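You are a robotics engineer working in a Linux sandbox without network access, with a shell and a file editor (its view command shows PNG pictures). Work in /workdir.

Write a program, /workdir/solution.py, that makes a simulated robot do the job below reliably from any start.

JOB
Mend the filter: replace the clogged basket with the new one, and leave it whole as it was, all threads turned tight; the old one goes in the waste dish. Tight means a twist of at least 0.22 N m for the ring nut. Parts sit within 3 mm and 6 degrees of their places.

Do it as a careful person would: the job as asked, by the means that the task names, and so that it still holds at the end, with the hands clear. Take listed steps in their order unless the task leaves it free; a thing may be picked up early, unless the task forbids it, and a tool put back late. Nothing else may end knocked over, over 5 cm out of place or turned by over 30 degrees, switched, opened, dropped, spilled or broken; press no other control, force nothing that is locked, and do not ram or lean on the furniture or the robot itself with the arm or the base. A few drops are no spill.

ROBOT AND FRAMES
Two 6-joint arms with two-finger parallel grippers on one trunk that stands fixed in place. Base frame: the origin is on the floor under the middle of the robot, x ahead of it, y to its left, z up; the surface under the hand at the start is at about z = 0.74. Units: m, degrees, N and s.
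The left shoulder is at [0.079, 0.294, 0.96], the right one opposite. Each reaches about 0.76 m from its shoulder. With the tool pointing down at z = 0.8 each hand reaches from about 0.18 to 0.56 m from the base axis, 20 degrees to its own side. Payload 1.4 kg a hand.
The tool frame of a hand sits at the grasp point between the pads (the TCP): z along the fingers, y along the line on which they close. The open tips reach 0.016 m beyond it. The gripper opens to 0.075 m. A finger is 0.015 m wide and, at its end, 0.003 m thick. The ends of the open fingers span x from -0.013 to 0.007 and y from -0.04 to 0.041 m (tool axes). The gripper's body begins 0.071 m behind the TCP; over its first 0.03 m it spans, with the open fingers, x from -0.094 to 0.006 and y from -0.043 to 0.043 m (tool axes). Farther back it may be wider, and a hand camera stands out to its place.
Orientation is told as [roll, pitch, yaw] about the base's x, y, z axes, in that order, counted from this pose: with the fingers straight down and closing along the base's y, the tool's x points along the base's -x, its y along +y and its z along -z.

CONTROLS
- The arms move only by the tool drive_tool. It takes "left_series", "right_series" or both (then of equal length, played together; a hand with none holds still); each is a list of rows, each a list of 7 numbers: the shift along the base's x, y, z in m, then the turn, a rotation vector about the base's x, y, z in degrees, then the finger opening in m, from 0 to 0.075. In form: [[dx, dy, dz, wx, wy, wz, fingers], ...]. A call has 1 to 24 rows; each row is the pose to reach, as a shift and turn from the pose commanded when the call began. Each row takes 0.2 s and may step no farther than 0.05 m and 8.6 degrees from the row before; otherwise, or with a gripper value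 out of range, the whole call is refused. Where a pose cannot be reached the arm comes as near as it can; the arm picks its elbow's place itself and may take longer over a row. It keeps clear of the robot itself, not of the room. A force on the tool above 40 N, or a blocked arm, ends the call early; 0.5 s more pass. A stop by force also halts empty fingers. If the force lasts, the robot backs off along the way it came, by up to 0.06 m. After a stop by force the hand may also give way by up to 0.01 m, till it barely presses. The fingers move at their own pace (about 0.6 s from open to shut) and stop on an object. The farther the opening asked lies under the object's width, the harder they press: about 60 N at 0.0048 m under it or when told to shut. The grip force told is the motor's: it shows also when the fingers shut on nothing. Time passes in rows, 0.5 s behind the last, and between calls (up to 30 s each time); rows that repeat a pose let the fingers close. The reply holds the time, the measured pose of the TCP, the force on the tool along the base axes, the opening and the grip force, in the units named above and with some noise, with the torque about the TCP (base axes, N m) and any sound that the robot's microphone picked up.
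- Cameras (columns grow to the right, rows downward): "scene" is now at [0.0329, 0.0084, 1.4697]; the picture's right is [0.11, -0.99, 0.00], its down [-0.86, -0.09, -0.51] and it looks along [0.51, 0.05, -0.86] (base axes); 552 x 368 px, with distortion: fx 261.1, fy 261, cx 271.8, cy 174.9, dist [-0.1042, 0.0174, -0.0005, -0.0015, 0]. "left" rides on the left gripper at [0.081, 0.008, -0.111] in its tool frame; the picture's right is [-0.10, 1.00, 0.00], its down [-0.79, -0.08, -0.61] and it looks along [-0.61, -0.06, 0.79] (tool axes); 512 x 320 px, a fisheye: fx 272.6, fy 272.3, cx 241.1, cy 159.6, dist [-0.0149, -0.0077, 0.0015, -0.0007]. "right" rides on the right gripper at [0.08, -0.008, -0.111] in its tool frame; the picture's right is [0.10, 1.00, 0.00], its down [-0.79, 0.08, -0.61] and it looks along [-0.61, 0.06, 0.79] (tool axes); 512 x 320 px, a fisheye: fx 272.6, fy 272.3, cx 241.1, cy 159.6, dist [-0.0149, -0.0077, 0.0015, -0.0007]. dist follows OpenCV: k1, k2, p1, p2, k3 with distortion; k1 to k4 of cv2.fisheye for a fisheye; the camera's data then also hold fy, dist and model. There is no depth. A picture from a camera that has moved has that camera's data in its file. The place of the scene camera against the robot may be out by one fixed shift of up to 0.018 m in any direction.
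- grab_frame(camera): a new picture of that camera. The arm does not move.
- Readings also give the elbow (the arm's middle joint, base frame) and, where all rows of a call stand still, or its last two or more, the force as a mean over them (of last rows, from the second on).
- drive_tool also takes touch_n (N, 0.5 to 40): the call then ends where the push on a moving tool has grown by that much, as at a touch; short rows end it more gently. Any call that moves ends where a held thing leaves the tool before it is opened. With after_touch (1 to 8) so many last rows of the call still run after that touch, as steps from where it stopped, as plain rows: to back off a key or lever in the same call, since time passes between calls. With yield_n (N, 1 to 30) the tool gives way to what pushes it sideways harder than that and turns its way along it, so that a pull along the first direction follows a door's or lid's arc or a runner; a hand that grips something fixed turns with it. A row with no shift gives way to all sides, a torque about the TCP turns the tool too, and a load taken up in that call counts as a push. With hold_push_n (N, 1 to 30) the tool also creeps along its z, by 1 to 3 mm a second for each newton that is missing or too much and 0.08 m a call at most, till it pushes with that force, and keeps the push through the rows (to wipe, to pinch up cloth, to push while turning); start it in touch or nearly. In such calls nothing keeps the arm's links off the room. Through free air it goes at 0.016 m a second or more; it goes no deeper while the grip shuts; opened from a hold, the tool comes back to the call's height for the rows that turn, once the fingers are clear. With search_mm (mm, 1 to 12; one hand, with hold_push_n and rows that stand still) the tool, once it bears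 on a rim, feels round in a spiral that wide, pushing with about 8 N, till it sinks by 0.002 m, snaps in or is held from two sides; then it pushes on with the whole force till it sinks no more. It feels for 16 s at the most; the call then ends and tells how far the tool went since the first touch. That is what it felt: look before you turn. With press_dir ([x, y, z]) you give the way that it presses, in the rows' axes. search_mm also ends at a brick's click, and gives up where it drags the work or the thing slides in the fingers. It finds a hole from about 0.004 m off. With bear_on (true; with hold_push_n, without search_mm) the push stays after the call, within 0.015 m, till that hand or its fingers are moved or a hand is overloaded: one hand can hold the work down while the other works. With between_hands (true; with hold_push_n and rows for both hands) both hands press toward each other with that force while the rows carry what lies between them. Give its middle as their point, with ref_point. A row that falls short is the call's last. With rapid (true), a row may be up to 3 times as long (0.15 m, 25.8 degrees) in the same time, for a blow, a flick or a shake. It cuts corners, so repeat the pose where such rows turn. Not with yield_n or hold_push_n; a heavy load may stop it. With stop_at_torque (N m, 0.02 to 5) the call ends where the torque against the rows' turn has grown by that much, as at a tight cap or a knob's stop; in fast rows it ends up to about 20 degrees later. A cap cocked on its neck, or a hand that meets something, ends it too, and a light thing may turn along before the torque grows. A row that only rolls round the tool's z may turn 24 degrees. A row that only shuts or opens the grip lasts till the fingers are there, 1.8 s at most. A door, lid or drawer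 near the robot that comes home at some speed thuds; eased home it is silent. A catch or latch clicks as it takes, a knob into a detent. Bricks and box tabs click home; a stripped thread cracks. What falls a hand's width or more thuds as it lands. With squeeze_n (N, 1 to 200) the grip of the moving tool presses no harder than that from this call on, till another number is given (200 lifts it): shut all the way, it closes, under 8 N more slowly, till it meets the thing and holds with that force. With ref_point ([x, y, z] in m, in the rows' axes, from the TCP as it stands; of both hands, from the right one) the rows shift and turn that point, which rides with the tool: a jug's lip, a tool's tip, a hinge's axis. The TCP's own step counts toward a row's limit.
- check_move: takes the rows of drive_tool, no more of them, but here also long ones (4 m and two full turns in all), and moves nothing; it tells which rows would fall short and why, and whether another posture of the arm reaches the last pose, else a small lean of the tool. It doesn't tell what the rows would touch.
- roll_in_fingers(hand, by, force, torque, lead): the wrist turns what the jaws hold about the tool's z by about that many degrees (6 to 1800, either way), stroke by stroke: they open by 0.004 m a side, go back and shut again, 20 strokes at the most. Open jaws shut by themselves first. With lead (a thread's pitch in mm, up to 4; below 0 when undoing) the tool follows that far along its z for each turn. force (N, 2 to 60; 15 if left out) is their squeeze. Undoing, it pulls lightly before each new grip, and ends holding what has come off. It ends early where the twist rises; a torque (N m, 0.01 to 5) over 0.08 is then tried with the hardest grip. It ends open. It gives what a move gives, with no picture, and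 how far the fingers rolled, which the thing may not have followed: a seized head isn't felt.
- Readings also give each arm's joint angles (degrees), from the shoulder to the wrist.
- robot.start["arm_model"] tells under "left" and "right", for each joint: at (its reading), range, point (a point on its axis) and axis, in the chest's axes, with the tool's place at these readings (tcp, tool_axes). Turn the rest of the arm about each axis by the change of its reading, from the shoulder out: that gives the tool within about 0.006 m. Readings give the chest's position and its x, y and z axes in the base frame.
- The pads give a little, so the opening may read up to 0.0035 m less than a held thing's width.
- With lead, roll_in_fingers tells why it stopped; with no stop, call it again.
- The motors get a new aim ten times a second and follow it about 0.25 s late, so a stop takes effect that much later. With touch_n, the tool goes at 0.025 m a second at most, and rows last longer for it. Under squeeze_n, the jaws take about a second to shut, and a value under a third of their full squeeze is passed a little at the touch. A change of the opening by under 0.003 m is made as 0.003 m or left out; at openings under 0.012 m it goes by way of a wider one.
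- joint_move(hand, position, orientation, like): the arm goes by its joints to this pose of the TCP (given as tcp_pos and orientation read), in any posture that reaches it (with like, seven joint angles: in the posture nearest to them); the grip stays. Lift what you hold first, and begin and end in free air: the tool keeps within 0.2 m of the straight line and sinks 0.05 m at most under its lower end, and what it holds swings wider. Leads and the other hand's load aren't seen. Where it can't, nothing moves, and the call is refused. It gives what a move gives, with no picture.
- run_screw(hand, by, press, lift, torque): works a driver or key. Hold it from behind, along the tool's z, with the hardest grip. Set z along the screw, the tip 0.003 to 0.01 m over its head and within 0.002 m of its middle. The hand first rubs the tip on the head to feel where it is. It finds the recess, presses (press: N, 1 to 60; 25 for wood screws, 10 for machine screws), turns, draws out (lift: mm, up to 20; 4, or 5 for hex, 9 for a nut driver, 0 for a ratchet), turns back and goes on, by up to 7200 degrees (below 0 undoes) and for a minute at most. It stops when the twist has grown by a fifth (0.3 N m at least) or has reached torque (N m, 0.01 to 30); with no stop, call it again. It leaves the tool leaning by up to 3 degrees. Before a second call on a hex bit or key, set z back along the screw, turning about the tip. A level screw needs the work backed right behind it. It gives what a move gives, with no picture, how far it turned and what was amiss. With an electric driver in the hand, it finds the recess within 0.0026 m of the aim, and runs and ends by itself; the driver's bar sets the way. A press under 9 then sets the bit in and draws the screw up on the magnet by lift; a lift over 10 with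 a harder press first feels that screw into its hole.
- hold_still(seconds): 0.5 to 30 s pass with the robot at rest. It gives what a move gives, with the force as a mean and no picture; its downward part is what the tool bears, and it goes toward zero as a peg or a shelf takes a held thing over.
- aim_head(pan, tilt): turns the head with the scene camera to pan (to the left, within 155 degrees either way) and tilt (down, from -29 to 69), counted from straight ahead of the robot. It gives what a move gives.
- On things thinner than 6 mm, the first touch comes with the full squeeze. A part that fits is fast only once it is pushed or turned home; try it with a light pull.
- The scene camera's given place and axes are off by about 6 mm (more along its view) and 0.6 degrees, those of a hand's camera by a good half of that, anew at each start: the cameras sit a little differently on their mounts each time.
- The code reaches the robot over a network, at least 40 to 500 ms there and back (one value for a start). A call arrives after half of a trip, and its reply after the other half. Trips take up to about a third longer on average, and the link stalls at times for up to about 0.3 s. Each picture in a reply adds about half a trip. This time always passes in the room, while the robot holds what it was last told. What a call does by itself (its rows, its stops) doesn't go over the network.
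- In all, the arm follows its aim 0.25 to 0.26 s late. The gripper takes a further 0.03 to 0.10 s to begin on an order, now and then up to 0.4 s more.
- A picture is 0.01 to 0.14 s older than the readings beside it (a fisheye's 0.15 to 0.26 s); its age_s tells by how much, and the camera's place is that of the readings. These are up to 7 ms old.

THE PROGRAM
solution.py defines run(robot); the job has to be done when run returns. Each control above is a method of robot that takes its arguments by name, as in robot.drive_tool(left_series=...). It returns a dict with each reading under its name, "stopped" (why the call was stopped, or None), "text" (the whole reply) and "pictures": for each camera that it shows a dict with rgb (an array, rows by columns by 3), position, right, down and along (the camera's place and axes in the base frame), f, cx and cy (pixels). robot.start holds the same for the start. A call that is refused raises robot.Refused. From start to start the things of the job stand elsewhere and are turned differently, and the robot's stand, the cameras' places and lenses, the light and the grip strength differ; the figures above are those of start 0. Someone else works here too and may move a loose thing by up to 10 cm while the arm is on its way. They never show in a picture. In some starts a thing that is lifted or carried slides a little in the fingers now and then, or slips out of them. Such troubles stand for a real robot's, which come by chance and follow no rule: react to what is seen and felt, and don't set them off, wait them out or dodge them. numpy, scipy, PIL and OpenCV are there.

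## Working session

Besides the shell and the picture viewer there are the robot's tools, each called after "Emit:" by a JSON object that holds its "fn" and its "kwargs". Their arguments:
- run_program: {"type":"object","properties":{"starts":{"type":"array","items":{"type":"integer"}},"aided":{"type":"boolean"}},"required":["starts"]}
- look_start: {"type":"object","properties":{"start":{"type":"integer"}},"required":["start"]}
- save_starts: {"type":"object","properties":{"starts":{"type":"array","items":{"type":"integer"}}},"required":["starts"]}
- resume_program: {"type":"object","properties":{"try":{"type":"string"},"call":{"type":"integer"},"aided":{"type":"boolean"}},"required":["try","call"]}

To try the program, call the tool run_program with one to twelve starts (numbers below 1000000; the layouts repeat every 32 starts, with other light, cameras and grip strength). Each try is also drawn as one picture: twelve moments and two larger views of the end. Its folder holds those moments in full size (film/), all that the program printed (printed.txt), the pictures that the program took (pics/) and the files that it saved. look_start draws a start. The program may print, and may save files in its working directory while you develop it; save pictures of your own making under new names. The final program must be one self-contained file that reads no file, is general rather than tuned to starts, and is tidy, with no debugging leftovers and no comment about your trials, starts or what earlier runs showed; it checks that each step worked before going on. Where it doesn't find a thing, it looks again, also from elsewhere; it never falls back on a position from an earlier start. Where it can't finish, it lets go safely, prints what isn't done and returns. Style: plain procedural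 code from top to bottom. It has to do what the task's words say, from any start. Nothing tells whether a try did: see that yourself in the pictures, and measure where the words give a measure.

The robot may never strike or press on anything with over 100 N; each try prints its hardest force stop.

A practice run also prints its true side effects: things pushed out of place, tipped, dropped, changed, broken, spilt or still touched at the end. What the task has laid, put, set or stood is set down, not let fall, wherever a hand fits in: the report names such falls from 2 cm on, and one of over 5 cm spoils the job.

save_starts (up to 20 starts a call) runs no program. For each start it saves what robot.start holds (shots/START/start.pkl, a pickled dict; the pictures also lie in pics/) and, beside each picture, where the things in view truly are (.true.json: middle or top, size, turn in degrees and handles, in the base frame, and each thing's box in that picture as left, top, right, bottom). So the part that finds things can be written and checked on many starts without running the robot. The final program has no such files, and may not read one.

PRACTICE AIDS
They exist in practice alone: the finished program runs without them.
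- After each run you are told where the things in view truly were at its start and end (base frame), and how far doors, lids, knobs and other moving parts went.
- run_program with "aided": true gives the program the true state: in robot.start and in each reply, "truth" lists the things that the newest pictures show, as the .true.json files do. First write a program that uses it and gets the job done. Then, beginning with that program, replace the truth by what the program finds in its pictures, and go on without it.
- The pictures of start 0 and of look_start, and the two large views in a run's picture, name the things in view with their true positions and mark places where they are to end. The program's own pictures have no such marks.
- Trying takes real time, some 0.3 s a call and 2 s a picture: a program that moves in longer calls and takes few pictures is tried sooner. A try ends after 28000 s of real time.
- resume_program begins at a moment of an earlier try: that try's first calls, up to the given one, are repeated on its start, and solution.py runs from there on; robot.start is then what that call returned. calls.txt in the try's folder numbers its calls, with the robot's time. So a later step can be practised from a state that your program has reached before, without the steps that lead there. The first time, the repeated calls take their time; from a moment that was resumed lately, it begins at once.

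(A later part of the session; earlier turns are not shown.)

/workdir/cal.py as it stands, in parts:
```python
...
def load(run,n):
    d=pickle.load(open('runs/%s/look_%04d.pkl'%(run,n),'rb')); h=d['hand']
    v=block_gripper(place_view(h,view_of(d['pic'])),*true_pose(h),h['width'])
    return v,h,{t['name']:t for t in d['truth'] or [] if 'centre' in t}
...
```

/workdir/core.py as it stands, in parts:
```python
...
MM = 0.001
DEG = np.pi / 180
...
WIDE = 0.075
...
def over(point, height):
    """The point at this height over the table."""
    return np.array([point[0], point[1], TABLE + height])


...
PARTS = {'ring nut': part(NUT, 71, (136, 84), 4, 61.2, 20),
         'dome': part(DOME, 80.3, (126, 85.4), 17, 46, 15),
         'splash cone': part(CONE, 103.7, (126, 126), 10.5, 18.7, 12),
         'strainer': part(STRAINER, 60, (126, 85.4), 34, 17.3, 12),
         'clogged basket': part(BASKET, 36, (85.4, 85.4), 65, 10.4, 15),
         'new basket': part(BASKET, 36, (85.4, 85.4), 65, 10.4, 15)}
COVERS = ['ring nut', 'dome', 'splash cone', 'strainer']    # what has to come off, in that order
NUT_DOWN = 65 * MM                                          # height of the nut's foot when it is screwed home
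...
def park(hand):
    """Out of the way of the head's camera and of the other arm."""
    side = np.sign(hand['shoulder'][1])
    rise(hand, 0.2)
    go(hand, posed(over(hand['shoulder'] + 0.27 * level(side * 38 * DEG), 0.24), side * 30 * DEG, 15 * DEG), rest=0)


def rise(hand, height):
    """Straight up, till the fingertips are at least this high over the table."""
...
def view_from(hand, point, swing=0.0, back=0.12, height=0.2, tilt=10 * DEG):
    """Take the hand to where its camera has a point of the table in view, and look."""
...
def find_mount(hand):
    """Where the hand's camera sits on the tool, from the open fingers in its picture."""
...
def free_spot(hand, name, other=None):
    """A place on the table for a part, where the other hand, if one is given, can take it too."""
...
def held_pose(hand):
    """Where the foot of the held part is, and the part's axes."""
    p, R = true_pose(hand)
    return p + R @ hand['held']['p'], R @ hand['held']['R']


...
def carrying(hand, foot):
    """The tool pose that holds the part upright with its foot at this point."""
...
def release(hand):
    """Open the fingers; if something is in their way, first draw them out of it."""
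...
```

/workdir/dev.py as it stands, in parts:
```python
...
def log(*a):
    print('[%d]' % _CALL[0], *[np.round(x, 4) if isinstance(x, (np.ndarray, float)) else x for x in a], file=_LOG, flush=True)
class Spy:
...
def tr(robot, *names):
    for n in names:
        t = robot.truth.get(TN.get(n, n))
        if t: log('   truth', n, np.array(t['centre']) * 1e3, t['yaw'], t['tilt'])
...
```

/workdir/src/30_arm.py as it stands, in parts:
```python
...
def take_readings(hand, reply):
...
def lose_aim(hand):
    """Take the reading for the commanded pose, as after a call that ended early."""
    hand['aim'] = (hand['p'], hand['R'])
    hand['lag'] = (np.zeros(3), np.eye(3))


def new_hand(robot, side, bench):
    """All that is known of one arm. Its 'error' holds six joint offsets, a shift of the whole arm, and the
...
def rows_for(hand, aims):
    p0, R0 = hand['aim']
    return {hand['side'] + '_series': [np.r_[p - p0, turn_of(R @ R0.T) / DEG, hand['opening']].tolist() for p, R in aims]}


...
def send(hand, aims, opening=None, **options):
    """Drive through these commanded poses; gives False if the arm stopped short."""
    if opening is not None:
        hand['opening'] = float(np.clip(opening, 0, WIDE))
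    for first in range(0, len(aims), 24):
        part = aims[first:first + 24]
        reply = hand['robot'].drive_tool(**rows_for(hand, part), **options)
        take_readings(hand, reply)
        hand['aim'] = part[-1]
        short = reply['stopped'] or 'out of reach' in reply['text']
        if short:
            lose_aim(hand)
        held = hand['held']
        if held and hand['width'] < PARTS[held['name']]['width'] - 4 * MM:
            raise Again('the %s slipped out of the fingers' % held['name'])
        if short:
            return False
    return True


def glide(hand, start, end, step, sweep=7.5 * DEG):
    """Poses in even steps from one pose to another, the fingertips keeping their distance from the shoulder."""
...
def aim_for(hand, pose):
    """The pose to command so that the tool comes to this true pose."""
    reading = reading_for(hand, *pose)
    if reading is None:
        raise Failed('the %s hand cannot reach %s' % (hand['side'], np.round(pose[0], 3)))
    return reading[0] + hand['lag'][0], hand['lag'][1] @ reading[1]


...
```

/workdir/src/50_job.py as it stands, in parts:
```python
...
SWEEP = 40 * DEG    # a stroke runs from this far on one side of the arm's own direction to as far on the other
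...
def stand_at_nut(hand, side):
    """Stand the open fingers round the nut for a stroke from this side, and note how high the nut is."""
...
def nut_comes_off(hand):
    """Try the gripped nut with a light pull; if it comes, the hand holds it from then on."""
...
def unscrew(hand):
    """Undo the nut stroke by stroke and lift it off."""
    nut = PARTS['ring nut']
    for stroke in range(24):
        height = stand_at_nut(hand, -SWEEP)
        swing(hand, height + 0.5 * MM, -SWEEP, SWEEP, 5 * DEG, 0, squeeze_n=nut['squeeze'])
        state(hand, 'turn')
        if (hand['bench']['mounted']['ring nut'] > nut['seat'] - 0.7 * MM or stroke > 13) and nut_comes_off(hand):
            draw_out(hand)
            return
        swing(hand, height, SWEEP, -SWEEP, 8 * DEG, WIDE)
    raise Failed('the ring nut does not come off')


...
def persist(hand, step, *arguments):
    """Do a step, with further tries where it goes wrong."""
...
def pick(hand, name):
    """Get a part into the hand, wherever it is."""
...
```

```bash
cd /workdir && cat > t15.py <<'EOF'
import sys,glob,pickle,numpy as np
run=sys.argv[1]; names=sys.argv[2:]
last={}
for f in sorted(glob.glob('runs/%s/look_*.pkl'%run)):
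    d=pickle.load(open(f,'rb'))
    for t in d['truth'] or []:
        if 'centre' in t and (not names or t['name'] in names):
            c=np.array(t['centre'])
            k=t['name']
            if k not in last or np.linalg.norm(c-last[k])>0.004:
                if c[2]<0.80 or names: print(f[-8:-4],k,c*1e3,t['yaw'],t['tilt'])
                last[k]=c
EOF
python3 t15.py 019_start32 'filter dome'; echo; python3 t15.py 019_start40 'filter dome'; echo; python3 t15.py 019_start42 'splash cone'; echo;  python3 t15.py 019_start49 'filter dome'; echo; python3 t15.py 019_start46 'clogged basket'; cat looks.py showfits.py
```

```text
0008 filter dome [409. 139. 848.] -46.0 0
0101 filter dome [407. 141. 911.] -46.0 1
0105 filter dome [371. 480. 807.] 9.0 1
0115 filter dome [374. 480. 767.] 9.0 0
0309 filter dome [373. 425. 767.] 9.0 0
0323 filter dome [406. 141. 913.] -37.0 1
0325 filter dome [410. 138. 903.] -38.0 1
0336 filter dome [411. 139. 865.] -38.0 1
0351 filter dome [410. 139. 848.] -38.0 0

0008 filter dome [511.  84. 848.] -87.0 0
0115 filter dome [511.  84. 911.] -87.0 0
0119 filter dome [407. 545. 809.] -26.0 1
0130 filter dome [408. 545. 767.] -26.0 0
0359 filter dome [405. 611. 767.] -26.0 0
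0385 filter dome [512.  85. 919.] -95.0 1
0387 filter dome [512.  85. 908.] -95.0 1
0401 filter dome [511.  82. 867.] -95.0 1
0416 filter dome [511.  84. 848.] -95.0 0

0008 splash cone [444. 169. 853.] -81.0 0
0122 splash cone [441. 171. 890.] -87.0 1
0126 splash cone [409. 456. 784.] -43.0 1
0134 splash cone [411. 457. 750.] -43.0 0
0296 splash cone [402. 377. 750.] -41.0 0
0310 splash cone [444. 172. 895.] -73.0 1
0312 splash cone [446. 170. 888.] -73.0 1
0329 splash cone [444. 169. 853.] -74.0 0

0008 filter dome [490. 101. 848.] -122.0 0
0097 filter dome [488. 103. 876.] -123.0 6
0100 filter dome [492. 126. 861.] -141.0 49

0010 clogged basket [506.  29. 821.] -140.0 0
0174 clogged basket [503.  30. 899.] -140.0 1
0181 clogged basket [ 389. -124.  821.] -161.0 1
0191 clogged basket [ 391. -126.  785.] -161.0 0
0227 clogged basket [ 373. -226.  915.] 175.0 10
0231 clogged basket [ 509. -201.  829.] 177.0 2
0244 clogged basket [ 512. -202.  791.] 176.0 0
import sys,pickle,cv2,numpy as np
from mont import mont
run=sys.argv[1]; cols=int(sys.argv[2]); s=float(sys.argv[3]); crop=[int(x) for x in sys.argv[4].split(',')] if sys.argv[4]!='-' else None
ims=[]
for n in sys.argv[5:]:
    d=pickle.load(open('runs/%s/look_%04d.pkl'%(run,int(n)),'rb')); im=d['pic']['rgb'][::-1,::-1,::-1]
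    if crop: im=im[crop[1]:crop[3],crop[0]:crop[2]]
    im=cv2.resize((255*(im/255.)**0.8).astype(np.uint8),None,fx=s,fy=s,interpolation=cv2.INTER_CUBIC); cv2.putText(im,n,(3,14),0,0.5,(0,255,255),1); ims.append(im)
mont(ims,'tmp/a.png',cols,1,rot=False)
import sys,pickle,glob
from core import *
from mont import mont
def fits(run):
    f=open(run+'/fits.pkl','rb'); out=[]
    while True:
        try: out.append(pickle.load(f))
        except EOFError: return out
def getview(run,n):
    d=pickle.load(open(run+'/look_%04d.pkl'%n,'rb')); return view_of(d['pic']),d
def overlay(v,shape,p,R,s=3,half=90,im=None,centre=None,dots=True):
    P,T,O=outline(v,shape,p,R); uv,n=image_edges(v,P,T,O); seen=pixel_index(v,uv)[2]
    im=cv2.resize(v['rgb'][...,::-1],None,fx=s,fy=s,interpolation=cv2.INTER_CUBIC)
    if len(uv) and dots:
      off,cl=nearest_edges(v,uv,n,2)
      for u,o,c,k in zip((uv+.5)*s-.5,off,cl,seen):
        if k: cv2.circle(im,(int(u[0]*16),int(u[1]*16)),14,(0,255,255) if abs(o)<.7 and c>.1 else (0,0,255) if c>.1 else (255,0,255),-1,cv2.LINE_AA,4)
    if half:
        c=(uv[seen].min(0)+uv[seen].max(0))/2 if seen.any() else v['c']
        c=np.clip(c,half,np.array(v['rgb'].shape[1::-1])-half); a=((c-half)*s).astype(int)
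        im=im[a[1]:a[1]+int(2*half*s),a[0]:a[0]+int(2*half*s)]
    return im[::-1,::-1].copy() if v['fisheye'] else im
def draw(run,F,s=2.5,half=90):
    n,vp,vR,bl,shape,p,R,spread,f=F
    v,d=getview(run,n); v['p']=vp; v['R']=vR; v['solids']=bl[1]; v['blocked']=np.unpackbits(bl[0])[:v['blocked'].size].reshape(v['blocked'].shape)
    if f: p,R=f['p'],f['R']
    im=overlay(v,shape,p,R,s,half)
    cv2.putText(im,'%d %s %s'%(n,d['hand']['side'][0] if d['hand'] else 's','%.2f'%f['match'] if f else 'None'),(3,14),0,0.5,(0,255,255),1)
    return im
if __name__=='__main__':
    run=sys.argv[1]; lo,hi=int(sys.argv[2]),int(sys.argv[3]); s=float(sys.argv[4]) if len(sys.argv)>4 else 2; half=int(sys.argv[5]) if len(sys.argv)>5 else 90
    ims=[draw(run,F,s,half) for F in fits(run) if F[0] and lo<=F[0]<=hi]
    mont(ims,'tmp/a.png',max(1,int(1650/ims[0].shape[1])),1,rot=False)
```

```bash
cd /workdir && for d in runs/01[6-9]*; do echo -n "$d: "; grep -E "NUT|PULL" $d/log.txt | awk '/PULL/{printf "[P %.1f] ", $5; if ($5>73.5) exit} /NUT/{printf "%.1f ", $3}'; echo; done; grep -h -A3 CAUGHT runs/019_start4[06]/log.txt | cut -c1-200
```

```text
runs/016_start1: 64.5 65.0 65.4 65.9 66.3 66.7 67.1 67.4 68.0 68.4 68.8 69.2 69.7 70.2 70.4 [P 76.5] 
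runs/016_start23: 64.6 65.1 65.5 65.9 66.3 66.8 67.3 67.6 68.1 68.5 69.0 69.4 69.8 70.3 [P 80.2] 
runs/017_start0: 64.3 64.9 65.1 65.6 66.1 66.4 66.8 67.2 67.7 68.1 68.5 68.9 69.4 69.8 70.1 [P 81.5] 
runs/017_start12: 64.1 64.8 65.2 65.6 65.9 66.4 67.0 67.4 67.9 68.2 68.6 69.1 69.5 69.9 70.1 [P 80.5] 
runs/017_start24: 64.4 64.8 65.3 65.7 66.1 66.6 67.2 67.3 67.9 68.4 68.9 69.1 69.5 70.1 70.1 [P 76.8] 
runs/017_start3: 64.0 64.4 64.8 65.3 65.6 66.1 66.6 66.9 67.4 68.0 68.2 68.8 69.1 69.6 69.9 [P 77.5] 
runs/017_start5: 64.4 64.9 65.4 65.9 66.2 66.7 67.2 67.5 68.0 68.4 68.8 69.2 69.7 70.2 70.4 [P 77.2] 
runs/017_start9: 63.9 64.4 65.1 65.5 65.9 66.4 66.7 67.3 67.7 68.0 68.4 69.0 69.3 69.8 70.1 [P 75.7] 
runs/018_start0: 
runs/019_start32: 64.4 64.8 65.3 65.8 66.1 66.5 67.0 67.4 67.9 68.3 68.8 69.0 69.6 70.0 70.3 [P 79.0] 
runs/019_start34: 64.9 65.6 65.8 66.2 66.8 67.3 67.5 68.0 68.5 68.8 69.3 69.8 70.4 [P 70.4] 
runs/019_start38: 64.6 65.0 65.4 65.8 66.2 66.6 67.1 67.3 68.0 68.5 69.1 69.4 69.9 70.1 70.5 [P 77.8] 
runs/019_start39: 64.5 65.1 65.4 65.8 66.3 66.8 67.2 67.6 68.0 68.4 68.9 69.3 69.8 70.2 70.5 [P 78.1] 
runs/019_start40: 64.6 64.9 65.4 65.7 66.2 66.7 67.1 67.6 68.3 68.3 68.8 69.3 69.8 70.3 70.5 [P 75.8] 
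runs/019_start42: 64.1 64.6 65.4 65.6 65.7 66.6 67.0 67.4 67.9 68.3 68.7 69.1 69.4 70.1 70.3 [P 77.7] 
runs/019_start43: 64.3 64.8 65.3 65.7 66.2 66.5 67.1 67.4 67.9 68.4 68.8 69.2 69.6 70.1 70.4 [P 76.8] 
runs/019_start45: 64.8 65.4 65.6 66.3 66.7 67.0 67.5 67.8 68.4 68.9 69.4 69.9 70.3 70.4 [P 76.5] 
runs/019_start46: 64.2 64.5 65.0 65.4 66.0 66.4 66.6 67.2 67.6 68.1 68.5 68.9 69.4 69.6 70.1 [P 77.3] 
runs/019_start47: 65.0 65.6 65.9 66.3 66.7 67.2 67.6 68.2 68.6 69.1 69.4 69.8 70.4 [P 70.3] 
runs/019_start48: 64.5 65.0 65.4 65.9 66.2 66.7 67.1 67.6 68.1 68.4 68.8 69.3 69.8 70.2 70.5 [P 76.3] 
runs/019_start49: 64.7 64.9 65.5 65.8 66.4 66.7 67.1 67.5 67.9 68.5 68.7 69.3 69.7 70.1 70.4 [P 76.5] 
[335] CAUGHT
[336]   fit 1 match 0.87 n 77 |z| 0.2 d [-0.  0.  0.] [ 0.1 -0.  -0. ]
[336]   fit 1 match 0.86 n 78 |z| 0.1 d [-0.1  0.1  0.1] [ 0.  -0.1  0. ]
[336]   fit 6 match 0.77 n 233 |z| 0.8 d [-0.5 -0.1 -0.2] [-0.   0.  -0.1]
--
[294] CAUGHT
[295]   fit 1 match 0.87 n 108 |z| 0.5 d [ 0.2 -0.2 -0.2] [ 0.1  0.  -0. ]
[295]   fit 1 match 0.87 n 108 |z| 0.4 d [ 0.3 -0.2 -0.4] [ 0.2  0.2 -0. ]
[295]   fit 6 match 0.76 n 207 |z| 1.9 d [ 0.2  1.  -0.2] [ 0.1 -0.   0.1]
```

```bash
cd /workdir && awk -F'[][]' '$2>=322 && $2<=346' runs/019_start40/log.txt | cut -c1-200; echo;  awk -F'[][]' '$2>=284 && $2<=304' runs/019_start46/log.txt | cut -c1-200
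```

```text
[322]   fit 1 match 0.97 n 95 |z| 0.6 d [ 0.1  1.1 -0. ] [0.2 0.2 0. ]
[324]   fit 1 match 0.95 n 113 |z| 0.9 d [-0.3 -0.1  0.5] [0.3 0.1 0. ]
[330]   fit 1 match 0.86 n 77 |z| 3.7 d [ 1.3 -0.6  2.6] [ 0.8  0.6 -0. ]
[330]   fit 1 match 0.91 n 77 |z| 1.5 d [ 1.3 -0.6  2.3] [ 1.6  2.2 -0. ]
[330]   fit 6 match 0.81 n 218 |z| 1.0 d [ 1.2  0.1 -0.1] [ 0.1 -0.1 -0.1]
[332]   fit 1 match 0.85 n 77 |z| 0.4 d [0. 0. 0.] [ 0.3  0.  -0. ]
[332]   fit 1 match 0.85 n 77 |z| 0.3 d [-0.   0.1 -0. ] [ 0.4  0.3 -0. ]
[332]   fit 6 match 0.79 n 239 |z| 0.8 d [-0.7 -0.2 -0.1] [-0.   0.1  0. ]
[332]    truth splash cone [510.  86. 878.] -89.0 2
[332]    truth unit [511.  84. 783.] -87.0 0
[333]     foot [-1.  -0.3] z 128.2 lag [ 0.9 -0.8  1.1] lean [0.8 0.1] F [-0.6  0.6  0.4]
[334]     foot [-0.7 -0. ] z 128.3 lag [ 1.4 -0.8 -0.6] lean [0.7 0.1] F [-0.1  0.3 -0.1]
[335]     foot [-0.3  0.2] z 128.4 lag [ 1.7 -1.1 -2.2] lean [0.6 0. ] F [-0.3  0.1  0.3]
[335] CAUGHT
[336]   fit 1 match 0.87 n 77 |z| 0.2 d [-0.  0.  0.] [ 0.1 -0.  -0. ]
[336]   fit 1 match 0.86 n 78 |z| 0.1 d [-0.1  0.1  0.1] [ 0.  -0.1  0. ]
[336]   fit 6 match 0.77 n 233 |z| 0.8 d [-0.5 -0.1 -0.2] [-0.   0.  -0.1]
[336]     foot [-0.1  0.5] z 128.6 lag [ 1.7 -1.1 -2.2] lean [ 0.6 -0.1] F [-0.3  0.1  0.3]
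[339]   fit 1 match 0.85 n 77 |z| 0.1 d [-0.1  0.   0. ] [ 0. -0. -0.]
[339]   fit 1 match 0.85 n 77 |z| 0.1 d [-0.1  0.1  0.1] [ 0.1  0.  -0. ]
[339]   fit 6 match 0.79 n 227 |z| 0.7 d [0.2 0.3 0. ] [ 0.  -0.   0.1]
[339]    truth splash cone [509.  85. 882.] -89.0 3
[339]    truth unit [511.  84. 783.] -87.0 0
[340]     foot [-1.7 -0.4] z 131.3 lag [ 1.3 -0.7 -2. ] lean [0.5 0.1] F [-1.3 -0.6 -0.2]
[341]     foot [-1.5 -0.6] z 129.2 lag [ 2.3 -0.2 -1.4] lean [0.7 0.1] F [-1.5  0.2 -0.6]
[342]     foot [-0.7  0.1] z 126.6 lag [ 2.7 -0.5 -0.3] lean [0.8 0.1] F [-0.6  0.8  0.1]
[343]     foot [0.5 0.9] z 125.9 lag [ 2.2 -1.3 -1.1] lean [0.6 0.1] F [-1.  -0.8  0.1]
[344]     foot [ 1.5 -0.8] z 124.1 lag [ 0.9 -0.3 -0.8] lean [0.5 0.1] F [-0.6 -0.3 -0.2]
[345]     foot [ 1.7 -0. ] z 123.4 lag [-0.5 -0.5 -1.6] lean [0.4 0.1] F [ 0.6 -0.6  0.7]
[346]     foot [ 0.7 -0.2] z 121.5 lag [-0.8 -0.3 -1.2] lean [0.4 0.1] F [ 0.1 -0.5  0.5]

[284]   fit 1 match 0.92 n 147 |z| 2.2 d [0.3 0.6 0.1] [0.6 0.6 0. ]
[290]   fit 1 match 0.84 n 107 |z| 2.2 d [ 1.1 -0.5 -0.2] [ 0.8 -0.2 -0. ]
[290]   fit 1 match 0.87 n 108 |z| 1.8 d [ 1.5 -0.8 -0.7] [ 1.1  0.2 -0. ]
[290]   fit 6 match 0.77 n 186 |z| 0.5 d [ 0.3 -0.  -0.2] [-0.  -0.  -0.2]
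[292]   fit 1 match 0.86 n 108 |z| 1.2 d [ 0.1 -0.1 -0.2] [ 0.2  0.6 -0. ]
[292]   fit 1 match 0.87 n 109 |z| 0.7 d [ 0.3 -0.3 -0.5] [ 0.5  1.1 -0. ]
[292]   fit 6 match 0.75 n 224 |z| 0.5 d [-0.  -0.3 -0. ] [-0.  0. -0.]
[292]    truth strainer [503.  32. 891.] -144.0 1
[292]    truth unit [506.  29. 783.] -140.0 0
[293]     foot [-3.   0.2] z 127.9 lag [ 3.7 -0.2  2. ] lean [ 2.1 -0. ] F [-1.1 -0.9 -0.7]
[294]     foot [0.6 0.5] z 129.4 lag [ 2.9 -0.7 -0.9] lean [ 1.7 -0. ] F [-2.8 -0.3 -0.5]
[294] CAUGHT
[295]   fit 1 match 0.87 n 108 |z| 0.5 d [ 0.2 -0.2 -0.2] [ 0.1  0.  -0. ]
[295]   fit 1 match 0.87 n 108 |z| 0.4 d [ 0.3 -0.2 -0.4] [ 0.2  0.2 -0. ]
[295]   fit 6 match 0.76 n 207 |z| 1.9 d [ 0.2  1.  -0.2] [ 0.1 -0.   0.1]
[295]     foot [ 1.  -0.5] z 129.4 lag [ 2.9 -0.7 -0.9] lean [ 1.8 -0.1] F [-2.8 -0.3 -0.5]
[298]   fit 1 match 0.87 n 108 |z| 0.4 d [ 0.  -0.1 -0.1] [ 0.1  0.2 -0. ]
[298]   fit 1 match 0.87 n 108 |z| 0.2 d [ 0.1 -0.1 -0.2] [ 0.2  0.3 -0. ]
[298]   fit 6 match 0.74 n 220 |z| 1.0 d [0.5 0.5 0.1] [ 0. -0.  0.]
[298]    truth strainer [502.  32. 892.] -144.0 1
[298]    truth unit [506.  29. 783.] -140.0 0
[299]     foot [-2.6 -0.4] z 128.5 lag [ 3.2 -0.1  1.4] lean [1.6 0.2] F [-4.7 -0.1 -0.6]
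[300]     foot [-0.6 -0.2] z 127.7 lag [ 3.3 -0.1  0.7] lean [1.6 0.2] F [-1.4 -0.3 -1.4]
[301]     foot [ 0. -0.] z 126.3 lag [ 3.1 -0.1  0.6] lean [1.6 0.2] F [-1.9  0.5 -0.3]
[302]     foot [ 1.4 -0.1] z 126.5 lag [ 2.   0.1 -1. ] lean [1.3 0.1] F [-0.2 -0.1 -0.5]
[303]     foot [2.4 0.3] z 125.7 lag [ 0.1 -0.2 -1.6] lean [1.  0.1] F [ 3.8 -0.5  0.9]
[304]     foot [-0.7  0.6] z 120.0 lag [ 0.8 -0.7  2.4] lean [1.6 0.1] F [1.3 0.4 0.5]
```

```bash
cd /workdir && awk -F'[][]' '$2>=88 && $2<=112' runs/019_start49/log.txt | cut -c1-200; grep -A9 -E "^\[9[4-9]\]" runs/019_start49/text.txt | grep -vE "right_|chest|head|elbow|joint|torque" | cut -c1-200; ls runs/019_start49 runs/019_start49/film
```

```text
[88] == put_aside ['dome']
[91]   fit 6 match 0.85 n 187 |z| 1.4 d [ 0.6  1.2 -0.7] [-0.1  0.1  0.1]
[93]   fit 6 match 0.82 n 250 |z| 0.6 d [-0.3 -0.1 -0.4] [ 0. -0. -0.]
[97]   fit 1 match 0.22 n 123 |z| 1.3 d [0.5 0.2 0.9] [ 0.   0.1 -0. ]
[97]   fit 1 match 0.44 n 101 |z| 2.9 d [ 1.2  0.  12.1] [ 0.8  2.4 -0. ]
[97]   fit 6 match 0.81 n 223 |z| 1.5 d [1.1 0.5 0.8] [-0.  -0.2  0.1]
[99] STOP stopped in row 4 (left hand): the held thing left the tool; the commanded pose is now the measured one
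[99] TEXT stopped in row 4 (left hand): the held thing left the tool; the commanded pose is now the measured one
[99] AGAIN the dome slipped out of the fingers
[100]    truth dome [492. 126. 861.] -141.0 49
[104]   search 1 13 0.2s None
[104]   search 1 88 1.2s None
[106]   search 1 13 0.2s None
[106]   search 1 88 1.2s match 0.62 n 30 [510.7522 389.6478 743.4371] 0.0001
[108]   search 1 13 0.2s None
[108]   search 1 88 1.2s None
[110]   search 1 13 0.2s None
[110]   search 1 88 1.1s match 0.55 n 27 [417.7725  74.5609 743.1451] -0.0
[110] FAILED the dome is not to be found
[94] drive_tool {} [1] 
time: 193.7
left_tcp_pos: [0.4873, 0.1068, 0.8504]
left_orientation: [1.1, -27.9, -30.0]
left_wrist_force: [0.3, -0.7, 0.0]
left_width: 0.0748
left_finger_force: 0.1
--
[95] drive_tool {'squeeze_n': 15} [2] 
time: 196.8
left_tcp_pos: [0.4863, 0.1073, 0.8487]
left_orientation: [0.9, -27.8, -29.9]
left_wrist_force: [-0.1, -0.1, -0.6]
left_mean force: [0.14, -0.44, 0.04]
left_width: 0.0462
left_finger_force: 13.6
--
[96] drive_tool {} [15] 
time: 200.4
left_tcp_pos: [0.4843, 0.1086, 0.909]
left_orientation: [0.8, -27.3, -29.9]
left_wrist_force: [3.0, -1.6, 0.1]
left_width: 0.0458
left_finger_force: 11.3
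--
[99] drive_tool {} [11] 
time: 203.7
left_tcp_pos: [0.4834, 0.2155, 0.9133]
left_orientation: [0.8, -27.4, -16.5]
left_wrist_force: [2.6, -0.6, 1.3]
left_width: 0.0168
left_finger_force: 0.1
runs/019_start49:
calls.txt
film
film.png
fits.pkl
log.txt
look_0008.pkl
look_0010.pkl
look_0012.pkl
look_0015.pkl
look_0017.pkl
look_0019.pkl
look_0021.pkl
look_0025.pkl
look_0029.pkl
look_0032.pkl
look_0035.pkl
look_0038.pkl
look_0045.pkl
look_0048.pkl
look_0051.pkl
look_0054.pkl
look_0057.pkl
look_0060.pkl
look_0063.pkl
look_0068.pkl
look_0071.pkl
look_0075.pkl
look_0078.pkl
look_0082.pkl
look_0091.pkl
look_0093.pkl
look_0097.pkl
look_0100.pkl
look_0104.pkl
look_0106.pkl
look_0108.pkl
look_0110.pkl
pics
printed.txt
scene.pkl
solution.py
text.txt

runs/019_start49/film:
00_0s.png
01_10s.png
02_30s.png
03_47s.png
04_73s.png
05_85s.png
06_110s.png
07_127s.png
08_154s.png
09_174s.png
10_204s.png
11_229s.png
```

```bash
cd /workdir && python3 looks.py 019_start49 3 1.1 - 97 100 104 106 108 110 2>&1 | tail -1; ls runs/019_start49/look_0{09,10,11}*
```

```text
runs/019_start49/look_0091.pkl
runs/019_start49/look_0093.pkl
runs/019_start49/look_0097.pkl
runs/019_start49/look_0100.pkl
runs/019_start49/look_0104.pkl
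runs/019_start49/look_0106.pkl
runs/019_start49/look_0108.pkl
runs/019_start49/look_0110.pkl
```

View /workdir/tmp/a.png

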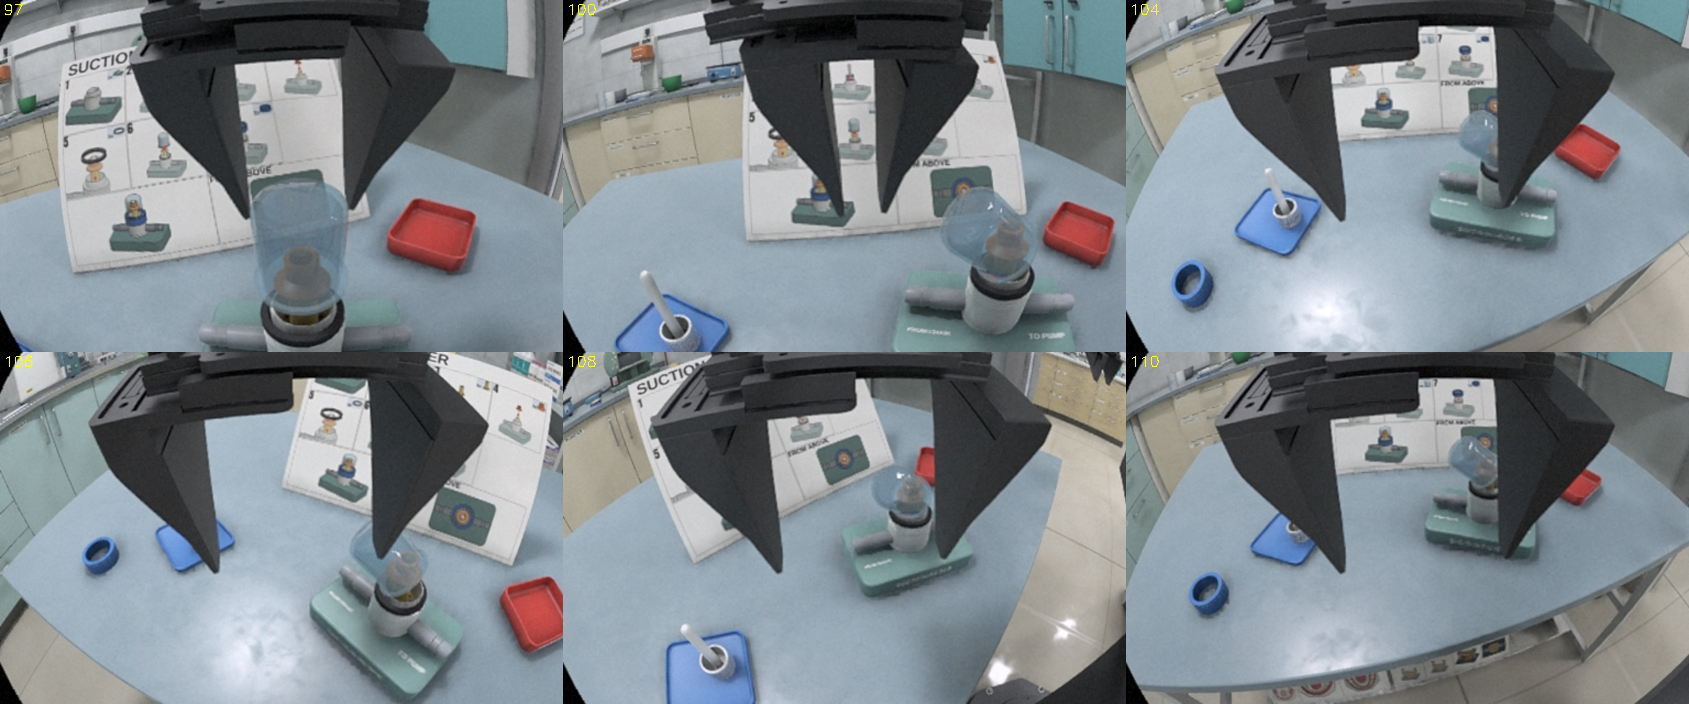

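```bash
cd /workdir && cat t14.py; python3 t14.py 019 | head -150
```

```text
import sys,glob,pickle,numpy as np
from core import *
for run in sorted(glob.glob('runs/%s_start*'%sys.argv[1])):
    print('##',run); prev=None; seq=[]
    for f in sorted(glob.glob(run+'/look_*.pkl')):
        h=pickle.load(open(f,'rb'))['hand']; n=int(f[-8:-4])
        held=h['held']
        if held:
            M=posed(np.zeros(3),0,held['tilt'])[1]
            tipv=held['R'].T@(TIP-held['p']); lean=(M@held['R'][:,2])[:2]/DEG
            if prev!=held['name']: seq.append('\n %-14s'%held['name'])
            seq.append('%d:(%.1f %.1f|%.0f)'%(n,tipv[2]*1e3,(M@(held['p']-TIP))[0]*1e3,lean[0]))
        prev=held and held['name']
    print(' '.join(seq))
## runs/019_start32

 ring nut       75:(2.3 -0.7|-0) 79:(2.4 0.2|-1) 
 dome           101:(17.9 0.5|-0) 105:(19.2 0.4|-0) 
 splash cone    122:(10.9 -0.6|0) 126:(9.0 -0.3|0) 
 strainer       142:(33.6 0.0|0) 146:(32.7 0.7|0) 
 clogged basket 161:(64.9 0.1|-0) 164:(62.9 2.3|-1) 168:(62.9 2.3|-1) 
 new basket     191:(65.0 -0.4|0) 193:(65.0 -0.1|-0) 
 strainer       235:(33.8 -0.0|0) 237:(36.9 1.3|-1) 249:(36.8 1.1|-1) 
 splash cone    286:(10.4 0.5|-0) 288:(13.0 -1.1|2) 
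 dome           323:(18.1 0.5|-0) 325:(18.1 -3.2|2) 336:(18.1 -3.1|1) 
 ring nut       366:(3.8 -0.2|0) 368:(4.5 -0.2|-0) 379:(4.5 -0.1|-1)
## runs/019_start34

## runs/019_start38

 ring nut       86:(4.6 -0.1|-0) 90:(4.9 1.0|-1) 
 dome           110:(16.4 -0.2|-0) 114:(17.7 1.4|-0) 
 splash cone    140:(10.9 -0.2|-0) 144:(12.6 -1.3|-0) 
 strainer       163:(33.8 0.2|0) 167:(33.1 1.2|1) 
 clogged basket 187:(64.2 0.5|-0) 190:(63.1 1.5|-1) 194:(63.1 1.5|-1) 
 new basket     214:(64.4 -0.5|0) 216:(63.9 -0.0|-0) 
 strainer       253:(34.3 -0.6|-0) 255:(31.6 -0.7|2) 266:(31.7 -0.5|2) 
 splash cone    296:(10.9 0.4|-0) 298:(10.1 -0.5|-0) 
 dome           330:(17.2 0.6|-0) 332:(16.8 -4.1|-0) 343:(16.8 -4.2|-0) 
 ring nut       370:(4.0 -0.6|-0) 372:(4.7 -2.0|-1) 384:(4.6 -2.3|-1)
## runs/019_start39

 ring nut       81:(3.4 -0.0|-1) 85:(3.7 0.4|-1) 
 dome           108:(16.8 0.4|-0) 112:(17.8 -1.0|0) 
 splash cone    134:(10.1 0.5|-0) 138:(9.9 0.2|0) 
 strainer       156:(32.9 0.5|-0) 161:(32.0 1.2|-0) 
 clogged basket 176:(66.1 0.1|-0) 179:(65.4 -1.4|0) 183:(65.4 -1.4|0) 
 new basket     200:(64.5 -0.1|0) 202:(65.8 -1.7|0) 
 strainer       243:(33.4 -0.4|0) 245:(32.4 0.5|1) 255:(32.6 0.8|1) 
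 splash cone    286:(11.0 0.2|-0) 288:(12.0 -1.0|-0) 
 dome           321:(17.4 -0.9|0) 323:(15.3 0.7|1) 332:(15.3 0.5|1) 
 ring nut       358:(4.1 0.3|-0) 360:(5.1 -0.9|-0) 371:(5.0 -1.1|-0)
## runs/019_start40

 ring nut       87:(2.9 1.1|-1) 91:(2.8 1.3|0) 
 dome           115:(17.3 0.7|-0) 119:(17.6 0.0|-0) 
 splash cone    141:(9.8 0.6|0) 145:(9.8 0.1|1) 
 strainer       162:(34.4 -0.6|-0) 166:(32.3 2.6|1) 
 clogged basket 185:(64.8 -0.5|-0) 190:(65.2 0.9|-1) 
 clogged basket 221:(63.9 0.1|0) 225:(63.9 0.1|0) 
 new basket     246:(65.1 -0.4|0) 248:(65.8 -1.4|0) 
 strainer       283:(35.0 0.2|0) 285:(37.1 -0.9|1) 297:(37.3 -0.7|1) 
 splash cone    330:(11.1 -0.7|0) 332:(8.8 0.7|3) 336:(8.7 0.7|3) 339:(8.7 0.7|3) 
 dome           385:(17.2 -0.6|-0) 387:(16.9 0.3|0) 401:(16.9 0.6|0) 
 ring nut       428:(4.5 0.6|0) 430:(5.4 0.0|-0) 442:(5.5 0.1|-0)
## runs/019_start42

 ring nut       83:(3.8 -0.1|-1) 87:(4.0 0.4|-1) 
 dome           103:(17.0 0.3|0) 107:(15.5 0.9|-0) 
 splash cone    122:(9.4 0.2|-0) 126:(8.0 1.1|-0) 
 strainer       141:(34.1 -0.1|-0) 145:(32.7 1.3|-0) 
 clogged basket 160:(65.7 0.1|-0) 165:(64.4 1.6|-1) 
 clogged basket 195:(64.6 0.3|0) 199:(64.6 0.3|0) 
 new basket     223:(64.7 -0.4|0) 225:(63.1 1.5|-1) 
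 strainer       262:(33.1 0.2|0) 264:(29.5 1.5|1) 274:(29.4 1.4|1) 
 splash cone    310:(11.2 -0.0|-0) 312:(11.7 -0.3|-0) 
 dome           348:(16.0 0.8|0) 350:(16.4 -2.4|-1) 364:(16.4 -2.6|-1) 
 ring nut       394:(4.6 -0.5|-0) 396:(5.2 -0.7|-1) 408:(5.2 -0.7|-1)
## runs/019_start43

 ring nut       95:(2.6 -0.3|-1) 99:(2.8 0.9|-1) 
 dome           119:(15.9 0.6|0) 123:(16.3 0.4|-0) 
 splash cone    148:(12.5 -1.3|0) 152:(13.2 -1.7|1) 
 strainer       170:(33.9 -0.6|0) 174:(34.8 -1.4|1) 
 clogged basket 190:(64.9 -0.4|0) 193:(61.7 2.2|-3) 197:(61.7 2.2|-3) 
 new basket     214:(65.4 -0.0|-0) 216:(65.0 -0.2|-1) 
 strainer       252:(33.9 -0.2|-0) 254:(34.7 -2.8|1) 267:(34.5 -3.2|1) 
 splash cone    299:(10.3 -0.0|-0) 301:(11.2 -4.0|3) 
 dome           338:(17.2 -0.5|0) 340:(16.6 0.5|0) 353:(16.6 0.5|-0) 
 ring nut       386:(3.8 0.1|-0) 388:(4.5 0.4|-1) 402:(4.6 0.5|-1)
## runs/019_start45

 ring nut       77:(2.7 -1.1|-0) 81:(3.0 -0.3|-0) 
 dome           98:(16.8 -0.3|-0) 103:(26.6 1.5|-5) 
 splash cone    124:(10.0 0.0|-0) 128:(12.7 -1.6|-0) 
 strainer       148:(34.9 -0.7|0) 152:(31.3 0.0|-0) 
 clogged basket 168:(65.0 0.1|-0) 173:(63.9 -1.8|0) 
 clogged basket 199:(65.5 0.4|-0) 203:(65.5 0.4|-0) 
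 new basket     224:(65.3 0.0|-0) 226:(66.6 -1.6|0) 
 strainer       264:(33.4 -0.5|-0) 266:(31.7 0.7|0) 275:(31.9 0.8|1) 
 splash cone    306:(9.9 0.6|-0) 308:(11.4 -0.7|0) 
 dome           343:(16.8 -0.8|0) 345:(15.6 1.0|1) 356:(15.6 1.2|0) 
 ring nut       382:(4.5 -0.2|-0) 384:(5.8 -1.4|-0) 396:(5.7 -1.5|0)
## runs/019_start46

 ring nut       92:(4.9 0.3|-1) 96:(5.2 0.5|-1) 
 dome           112:(17.9 0.6|-0) 116:(17.3 -1.4|-1) 
 splash cone    132:(11.5 -0.5|0) 136:(7.6 0.8|-0) 
 strainer       150:(34.0 -0.3|-0) 154:(33.9 1.3|-1) 
 clogged basket 174:(64.7 -0.6|0) 181:(64.1 0.0|-0) 
 clogged basket 206:(65.7 -0.3|-0) 
 clogged basket 227:(64.4 -0.6|0) 231:(64.4 -0.6|0) 
 new basket     252:(65.5 0.7|-0) 254:(66.5 -1.9|0) 
 strainer       290:(33.4 0.0|0) 292:(33.6 1.2|1) 295:(33.8 1.4|1) 298:(34.0 1.6|1) 306:(34.1 1.7|2) 
 splash cone    342:(10.1 0.5|-0) 344:(14.7 -1.4|1) 
 dome           385:(18.2 -0.6|0) 387:(18.3 -0.4|0) 399:(18.3 -0.4|0) 
 ring nut       430:(3.1 -0.0|0) 432:(3.2 0.8|-0) 442:(3.3 0.9|-0)
## runs/019_start47

## runs/019_start48

 ring nut       82:(4.0 -0.2|-1) 86:(4.2 0.3|-0) 
 dome           102:(18.0 -0.2|0) 106:(18.2 -1.9|-0) 
 splash cone    125:(9.7 -0.4|0) 129:(7.6 -0.4|-0) 
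 strainer       148:(34.1 -0.4|-0) 152:(33.0 0.6|-0) 
 clogged basket 174:(65.6 -0.1|-0) 179:(68.1 -1.1|-0) 
 clogged basket 209:(65.3 -0.0|-0) 213:(65.3 -0.0|-0) 
 new basket     237:(64.9 -1.0|0) 239:(63.6 1.2|-1) 
 strainer       271:(34.3 -0.3|-0) 273:(33.6 -2.0|1) 284:(33.5 -2.1|1) 
 splash cone    315:(10.7 0.3|-0) 317:(11.1 -0.8|-0) 
 dome           349:(17.5 -0.6|-0) 351:(17.7 -2.8|2) 362:(17.7 -2.8|2) 
 ring nut       392:(3.7 -0.5|0) 394:(3.1 0.3|0) 405:(3.1 0.4|0)
## runs/019_start49

 ring nut       78:(2.9 0.1|-1) 82:(3.3 1.1|-1) 
 dome           97:(18.0 -0.2|-0) 100:(18.0 -0.2|-0)
```

```bash
cd /workdir && python3 - <<'EOF'
import pickle,glob
d=pickle.load(open('runs/019_start49/look_0100.pkl','rb'))
for t in d['truth']: print(t)
EOF
pip list 2>/dev/null | head -40; nproc; cat top.py mont.py
```

```text
{'name': 'suction filter unit', 'centre': [0.49, 0.101, 0.783], 'size': [0.16, 0.11, 0.086], 'yaw': -122.0, 'tilt': 0, 'foot_top_z': [0.74, 0.826]}
{'name': 'new basket', 'centre': [0.548, 0.375, 0.791], 'size': [0.035, 0.035, 0.09], 'yaw': -5.0, 'tilt': 0, 'foot_top_z': [0.746, 0.836]}
{'name': 'coarse strainer', 'centre': [0.49, 0.103, 0.823], 'size': [0.035, 0.035, 0.044], 'yaw': -122.0, 'tilt': 4, 'foot_top_z': [0.799, 0.847]}
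{'name': 'splash cone', 'centre': [0.49, 0.106, 0.854], 'size': [0.033, 0.033, 0.019], 'yaw': -117.0, 'tilt': 4, 'foot_top_z': [0.843, 0.865]}
{'name': 'seal ring', 'centre': [0.49, 0.102, 0.817], 'size': [0.053, 0.053, 0.007], 'yaw': -122.0, 'tilt': 0, 'foot_top_z': [0.814, 0.821]}
{'name': 'filter dome', 'centre': [0.492, 0.126, 0.861], 'size': [0.053, 0.053, 0.055], 'yaw': -141.0, 'tilt': 49, 'foot_top_z': [0.815, 0.907]}
{'name': 'ring nut', 'centre': [0.462, 0.525, 0.751], 'size': [0.062, 0.062, 0.023], 'yaw': -2.0, 'tilt': 0, 'foot_top_z': [0.74, 0.763]}
{'name': 'clogged basket', 'centre': [0.49, 0.103, 0.822], 'size': [0.035, 0.035, 0.09], 'yaw': -121.0, 'tilt': 4, 'foot_top_z': [0.775, 0.869]}
{'name': 'waste dish', 'top': [0.55, -0.13, 0.746], 'size': [0.114, 0.094], 'yaw': -67.0}
{'name': 'blue spares tray', 'centre': [0.555, 0.396, 0.745], 'size': [0.11, 0.1, 0.011], 'yaw': -122.0, 'tilt': 0, 'foot_top_z': [0.74, 0.751]}
{'name': 'suction filter leaflet', 'centre': [0.776, 0.089, 0.873], 'size': [0.42, 0.193, 0.265], 'yaw': -101.0, 'tilt': 0, 'foot_top_z': [0.74, 1.005]}
{'name': 'waste dish', 'centre': [0.55, -0.13, 0.753], 'size': [0.12, 0.1, 0.027], 'yaw': -67.0, 'tilt': 0, 'foot_top_z': [0.74, 0.767]}
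2
from core import *
import pickle
from mont import mont
def scene(s):
    d=pickle.load(open('runs/012_start%d/scene.pkl'%s,'rb')); return view_of(d['pic']),d
def topview(v,cell=0.003,x=(0.1,0.9),y=(-0.5,0.8),z=TABLE):
    X,Y=np.meshgrid(np.arange(x[1],x[0],-cell),np.arange(y[1],y[0],-cell),indexing='ij')
    uv=project(v,np.dstack([X,Y,0*X+z])).astype(np.float32)
    return cv2.remap(v['rgb'],uv[...,0],uv[...,1],cv2.INTER_CUBIC)
if __name__=='__main__':
    ims=[]
    for s in range(12):
        v,d=scene(s); im=topview(v,0.0025)[...,::-1].copy()
        for r in (0.3,0.6): cv2.circle(im,(int(0.5/0.0025),int(0.84/0.0025)),int(r/0.0025),(0,255,255),1)
        cv2.putText(im,str(s),(3,14),0,0.5,(0,255,255),1); ims.append(im)
    mont(ims,'tmp/a.png',3,1,rot=False)
def truths(s):
    import json,glob
    T={}
    for f in glob.glob('/workdir/shots/%d/pics/*.true.json'%(s%32)):
        j=json.load(open(f))
        for t in (j if isinstance(j,list) else j['things']):
            if 'centre' in t: T[t['name']]=t
    return T
import sys,cv2,numpy as np
def mont(files,out,cols=2,scale=1.5,rot=True,crop=None,label=True):
    ims=[]
    for f in files:
        im=cv2.imread(f) if isinstance(f,str) else f
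        if crop: im=im[crop[1]:crop[3],crop[0]:crop[2]]
        if rot and (not isinstance(f,str) or 'scene' not in f): im=im[::-1,::-1]
        im=cv2.resize(im,None,fx=scale,fy=scale,interpolation=cv2.INTER_CUBIC)
        if label and isinstance(f,str): cv2.putText(im,f.split('/')[-1][:-4],(3,14),0,0.5,(0,255,255),1)
        ims.append(im)
    H=max(i.shape[0] for i in ims);W=max(i.shape[1] for i in ims)
    ims=[cv2.copyMakeBorder(i,0,H-i.shape[0],0,W-i.shape[1],0) for i in ims]
    while len(ims)%cols: ims.append(np.zeros_like(ims[0]))
    cv2.imwrite(out,np.vstack([np.hstack(ims[i:i+cols]) for i in range(0,len(ims),cols)]))
if __name__=='__main__':
    mont(sys.argv[4:],sys.argv[1],int(sys.argv[2]),float(sys.argv[3]))
def plot(series,W=1100,H=230,cols=None):
    "series: list of (y array, colour, dotted)"
    im=np.full((H,W,3),255,np.uint8)
    lo=min(np.nanmin(s[0]) for s in series); hi=max(np.nanmax(s[0]) for s in series)+1e-9
    n=max(len(s[0]) for s in series)
    st=10**np.floor(np.log10((hi-lo)/2)); st*=2 if (hi-lo)/st>10 else 1
    for v in np.arange(np.ceil(lo/st)*st,hi,st):
        y=int(H-10-(v-lo)/(hi-lo)*(H-20)); cv2.line(im,(40,y),(W,y),(225,225,225),1); cv2.putText(im,'%.3g'%round(v,6),(0,y+4),0,0.4,(0,0,0),1)
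    for y,c,dot in series:
        P=np.c_[45+np.arange(len(y))*(W-50)/max(n-1,1),H-10-(np.array(y)-lo)/(hi-lo)*(H-20)].astype(np.int32)
        if dot:
            for p in P: cv2.circle(im,tuple(int(v) for v in p),1,c,-1)
        else: cv2.polylines(im,[P],False,c,1,cv2.LINE_AA)
    return im
COL=[(0,0,220),(0,160,0),(220,0,0),(0,170,220),(200,0,200),(0,0,0),(160,160,0)]
```

```bash
cd /workdir && python3 - <<'EOF'
import re
p='src/30_arm.py'; s=open(p).read()
s=s.replace("""        hand['opening'] = float(np.clip(opening, 0, WIDE))
    for first in range(0, len(aims), 24):""","""        hand['opening'] = float(np.clip(opening, 0, WIDE))
    aims = [pose for a, b in zip([hand['aim']] + aims, aims) for pose in glide(hand, a, b, 0.049, 8.4 * DEG)]
    for first in range(0, len(aims), 24):""")
open(p,'w').write(s)
p='src/50_job.py'; s=open(p).read()
s=s.replace("""    for stroke in range(24):
        height = stand_at_nut(hand, -SWEEP)
""","""    near_end = 0
    for stroke in range(24):
        height = stand_at_nut(hand, -SWEEP)
        near_end += hand['bench']['mounted']['ring nut'] > nut['seat'] - 1.4 * MM
""")
s=s.replace("if (hand['bench']['mounted']['ring nut'] > nut['seat'] - 0.7 * MM or stroke > 13) and nut_comes_off(hand):","if (near_end > 2 or stroke > 14) and nut_comes_off(hand):")
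open(p,'w').write(s)
EOF
cat > exp15.py <<'EOF'
def drop_on_way(hand, name, spot, share):
    part = PARTS[name]
    aim = aim_for(hand, carrying(hand, over(spot, part['carry'])))
    aims = glide(hand, hand['aim'], aim, 0.035)
    k = max(1, int(share * len(aims)))
    rows = rows_for(hand, aims[:24])
    key = hand['side'] + '_series'
    for i, row in enumerate(rows[key]):
        if i >= k: row[6] = min(0.075, part['width'] + 0.01)
    rows[key] = rows[key][:k + 3]
    foot0 = held_pose(hand)[0]
    tipk = aims[k - 1][0]
    reply = hand['robot'].drive_tool(**rows)
    take_readings(hand, reply); lose_aim(hand)
    near = held_pose(hand)[0]
    hand['opening'] = hand['width']
    log('DROP', name, share, 'from', foot0 * 1e3, 'at', tipk * 1e3, 'end', near * 1e3)
    release(hand)
    for swing, back in ((0, 0.14), (35 * DEG, 0.1), (-35 * DEG, 0.1), (0, 0.22)):
        try:
            view_from(hand, near, swing, back)
            log('VIEW', name); tr(hand['robot'], name, 'unit')
        except (Failed, Again) as e: log('noview', e)
    park(hand)
    r = hand['robot'].grab_frame(camera='scene')
    _pk.dump(dict(pic=r['pictures']['scene'], truth=r.get('truth'), near=near), open('scene_%s.pkl' % name.replace(' ', '_'), 'wb'))
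    tr(hand['robot'], name)

def run(robot):
    robot = Spy(robot)
    mounted = {name: PARTS[name]['seat'] for name in COVERS + ['clogged basket']}
    bench = dict(mounted=dict(mounted, **{'ring nut': NUT_DOWN}), places={}, missing={}, astray=False)
    left, right = new_hand(robot, 'left', bench), new_hand(robot, 'right', bench)
    rng = np.random.default_rng(int(abs(left['p'][0] * 1e5 + left['p'][1] * 1e7)))
    try:
        find_mount(left)
        park(right)
        persist(left, get_ready)
        _pk.dump(_pk.load(open('scene.pkl', 'rb')), open('scene_first.pkl', 'wb'))
        for name in COVERS + ['clogged basket']:
            try:
                pick(left, name)
                drop_on_way(left, name, free_spot(left, name), rng.uniform(0.1, 0.8))
            except (Again, Failed) as e:
                log('AGAIN', e); release(left); bench['mounted'].pop(name, None); rise(left, 0.2); bench['astray'] = False
    except (Failed, Again, robot.Refused) as trouble:
        log('FAILED', trouble)
EOF
./mk exp15.py
```

```text
(no output)
```

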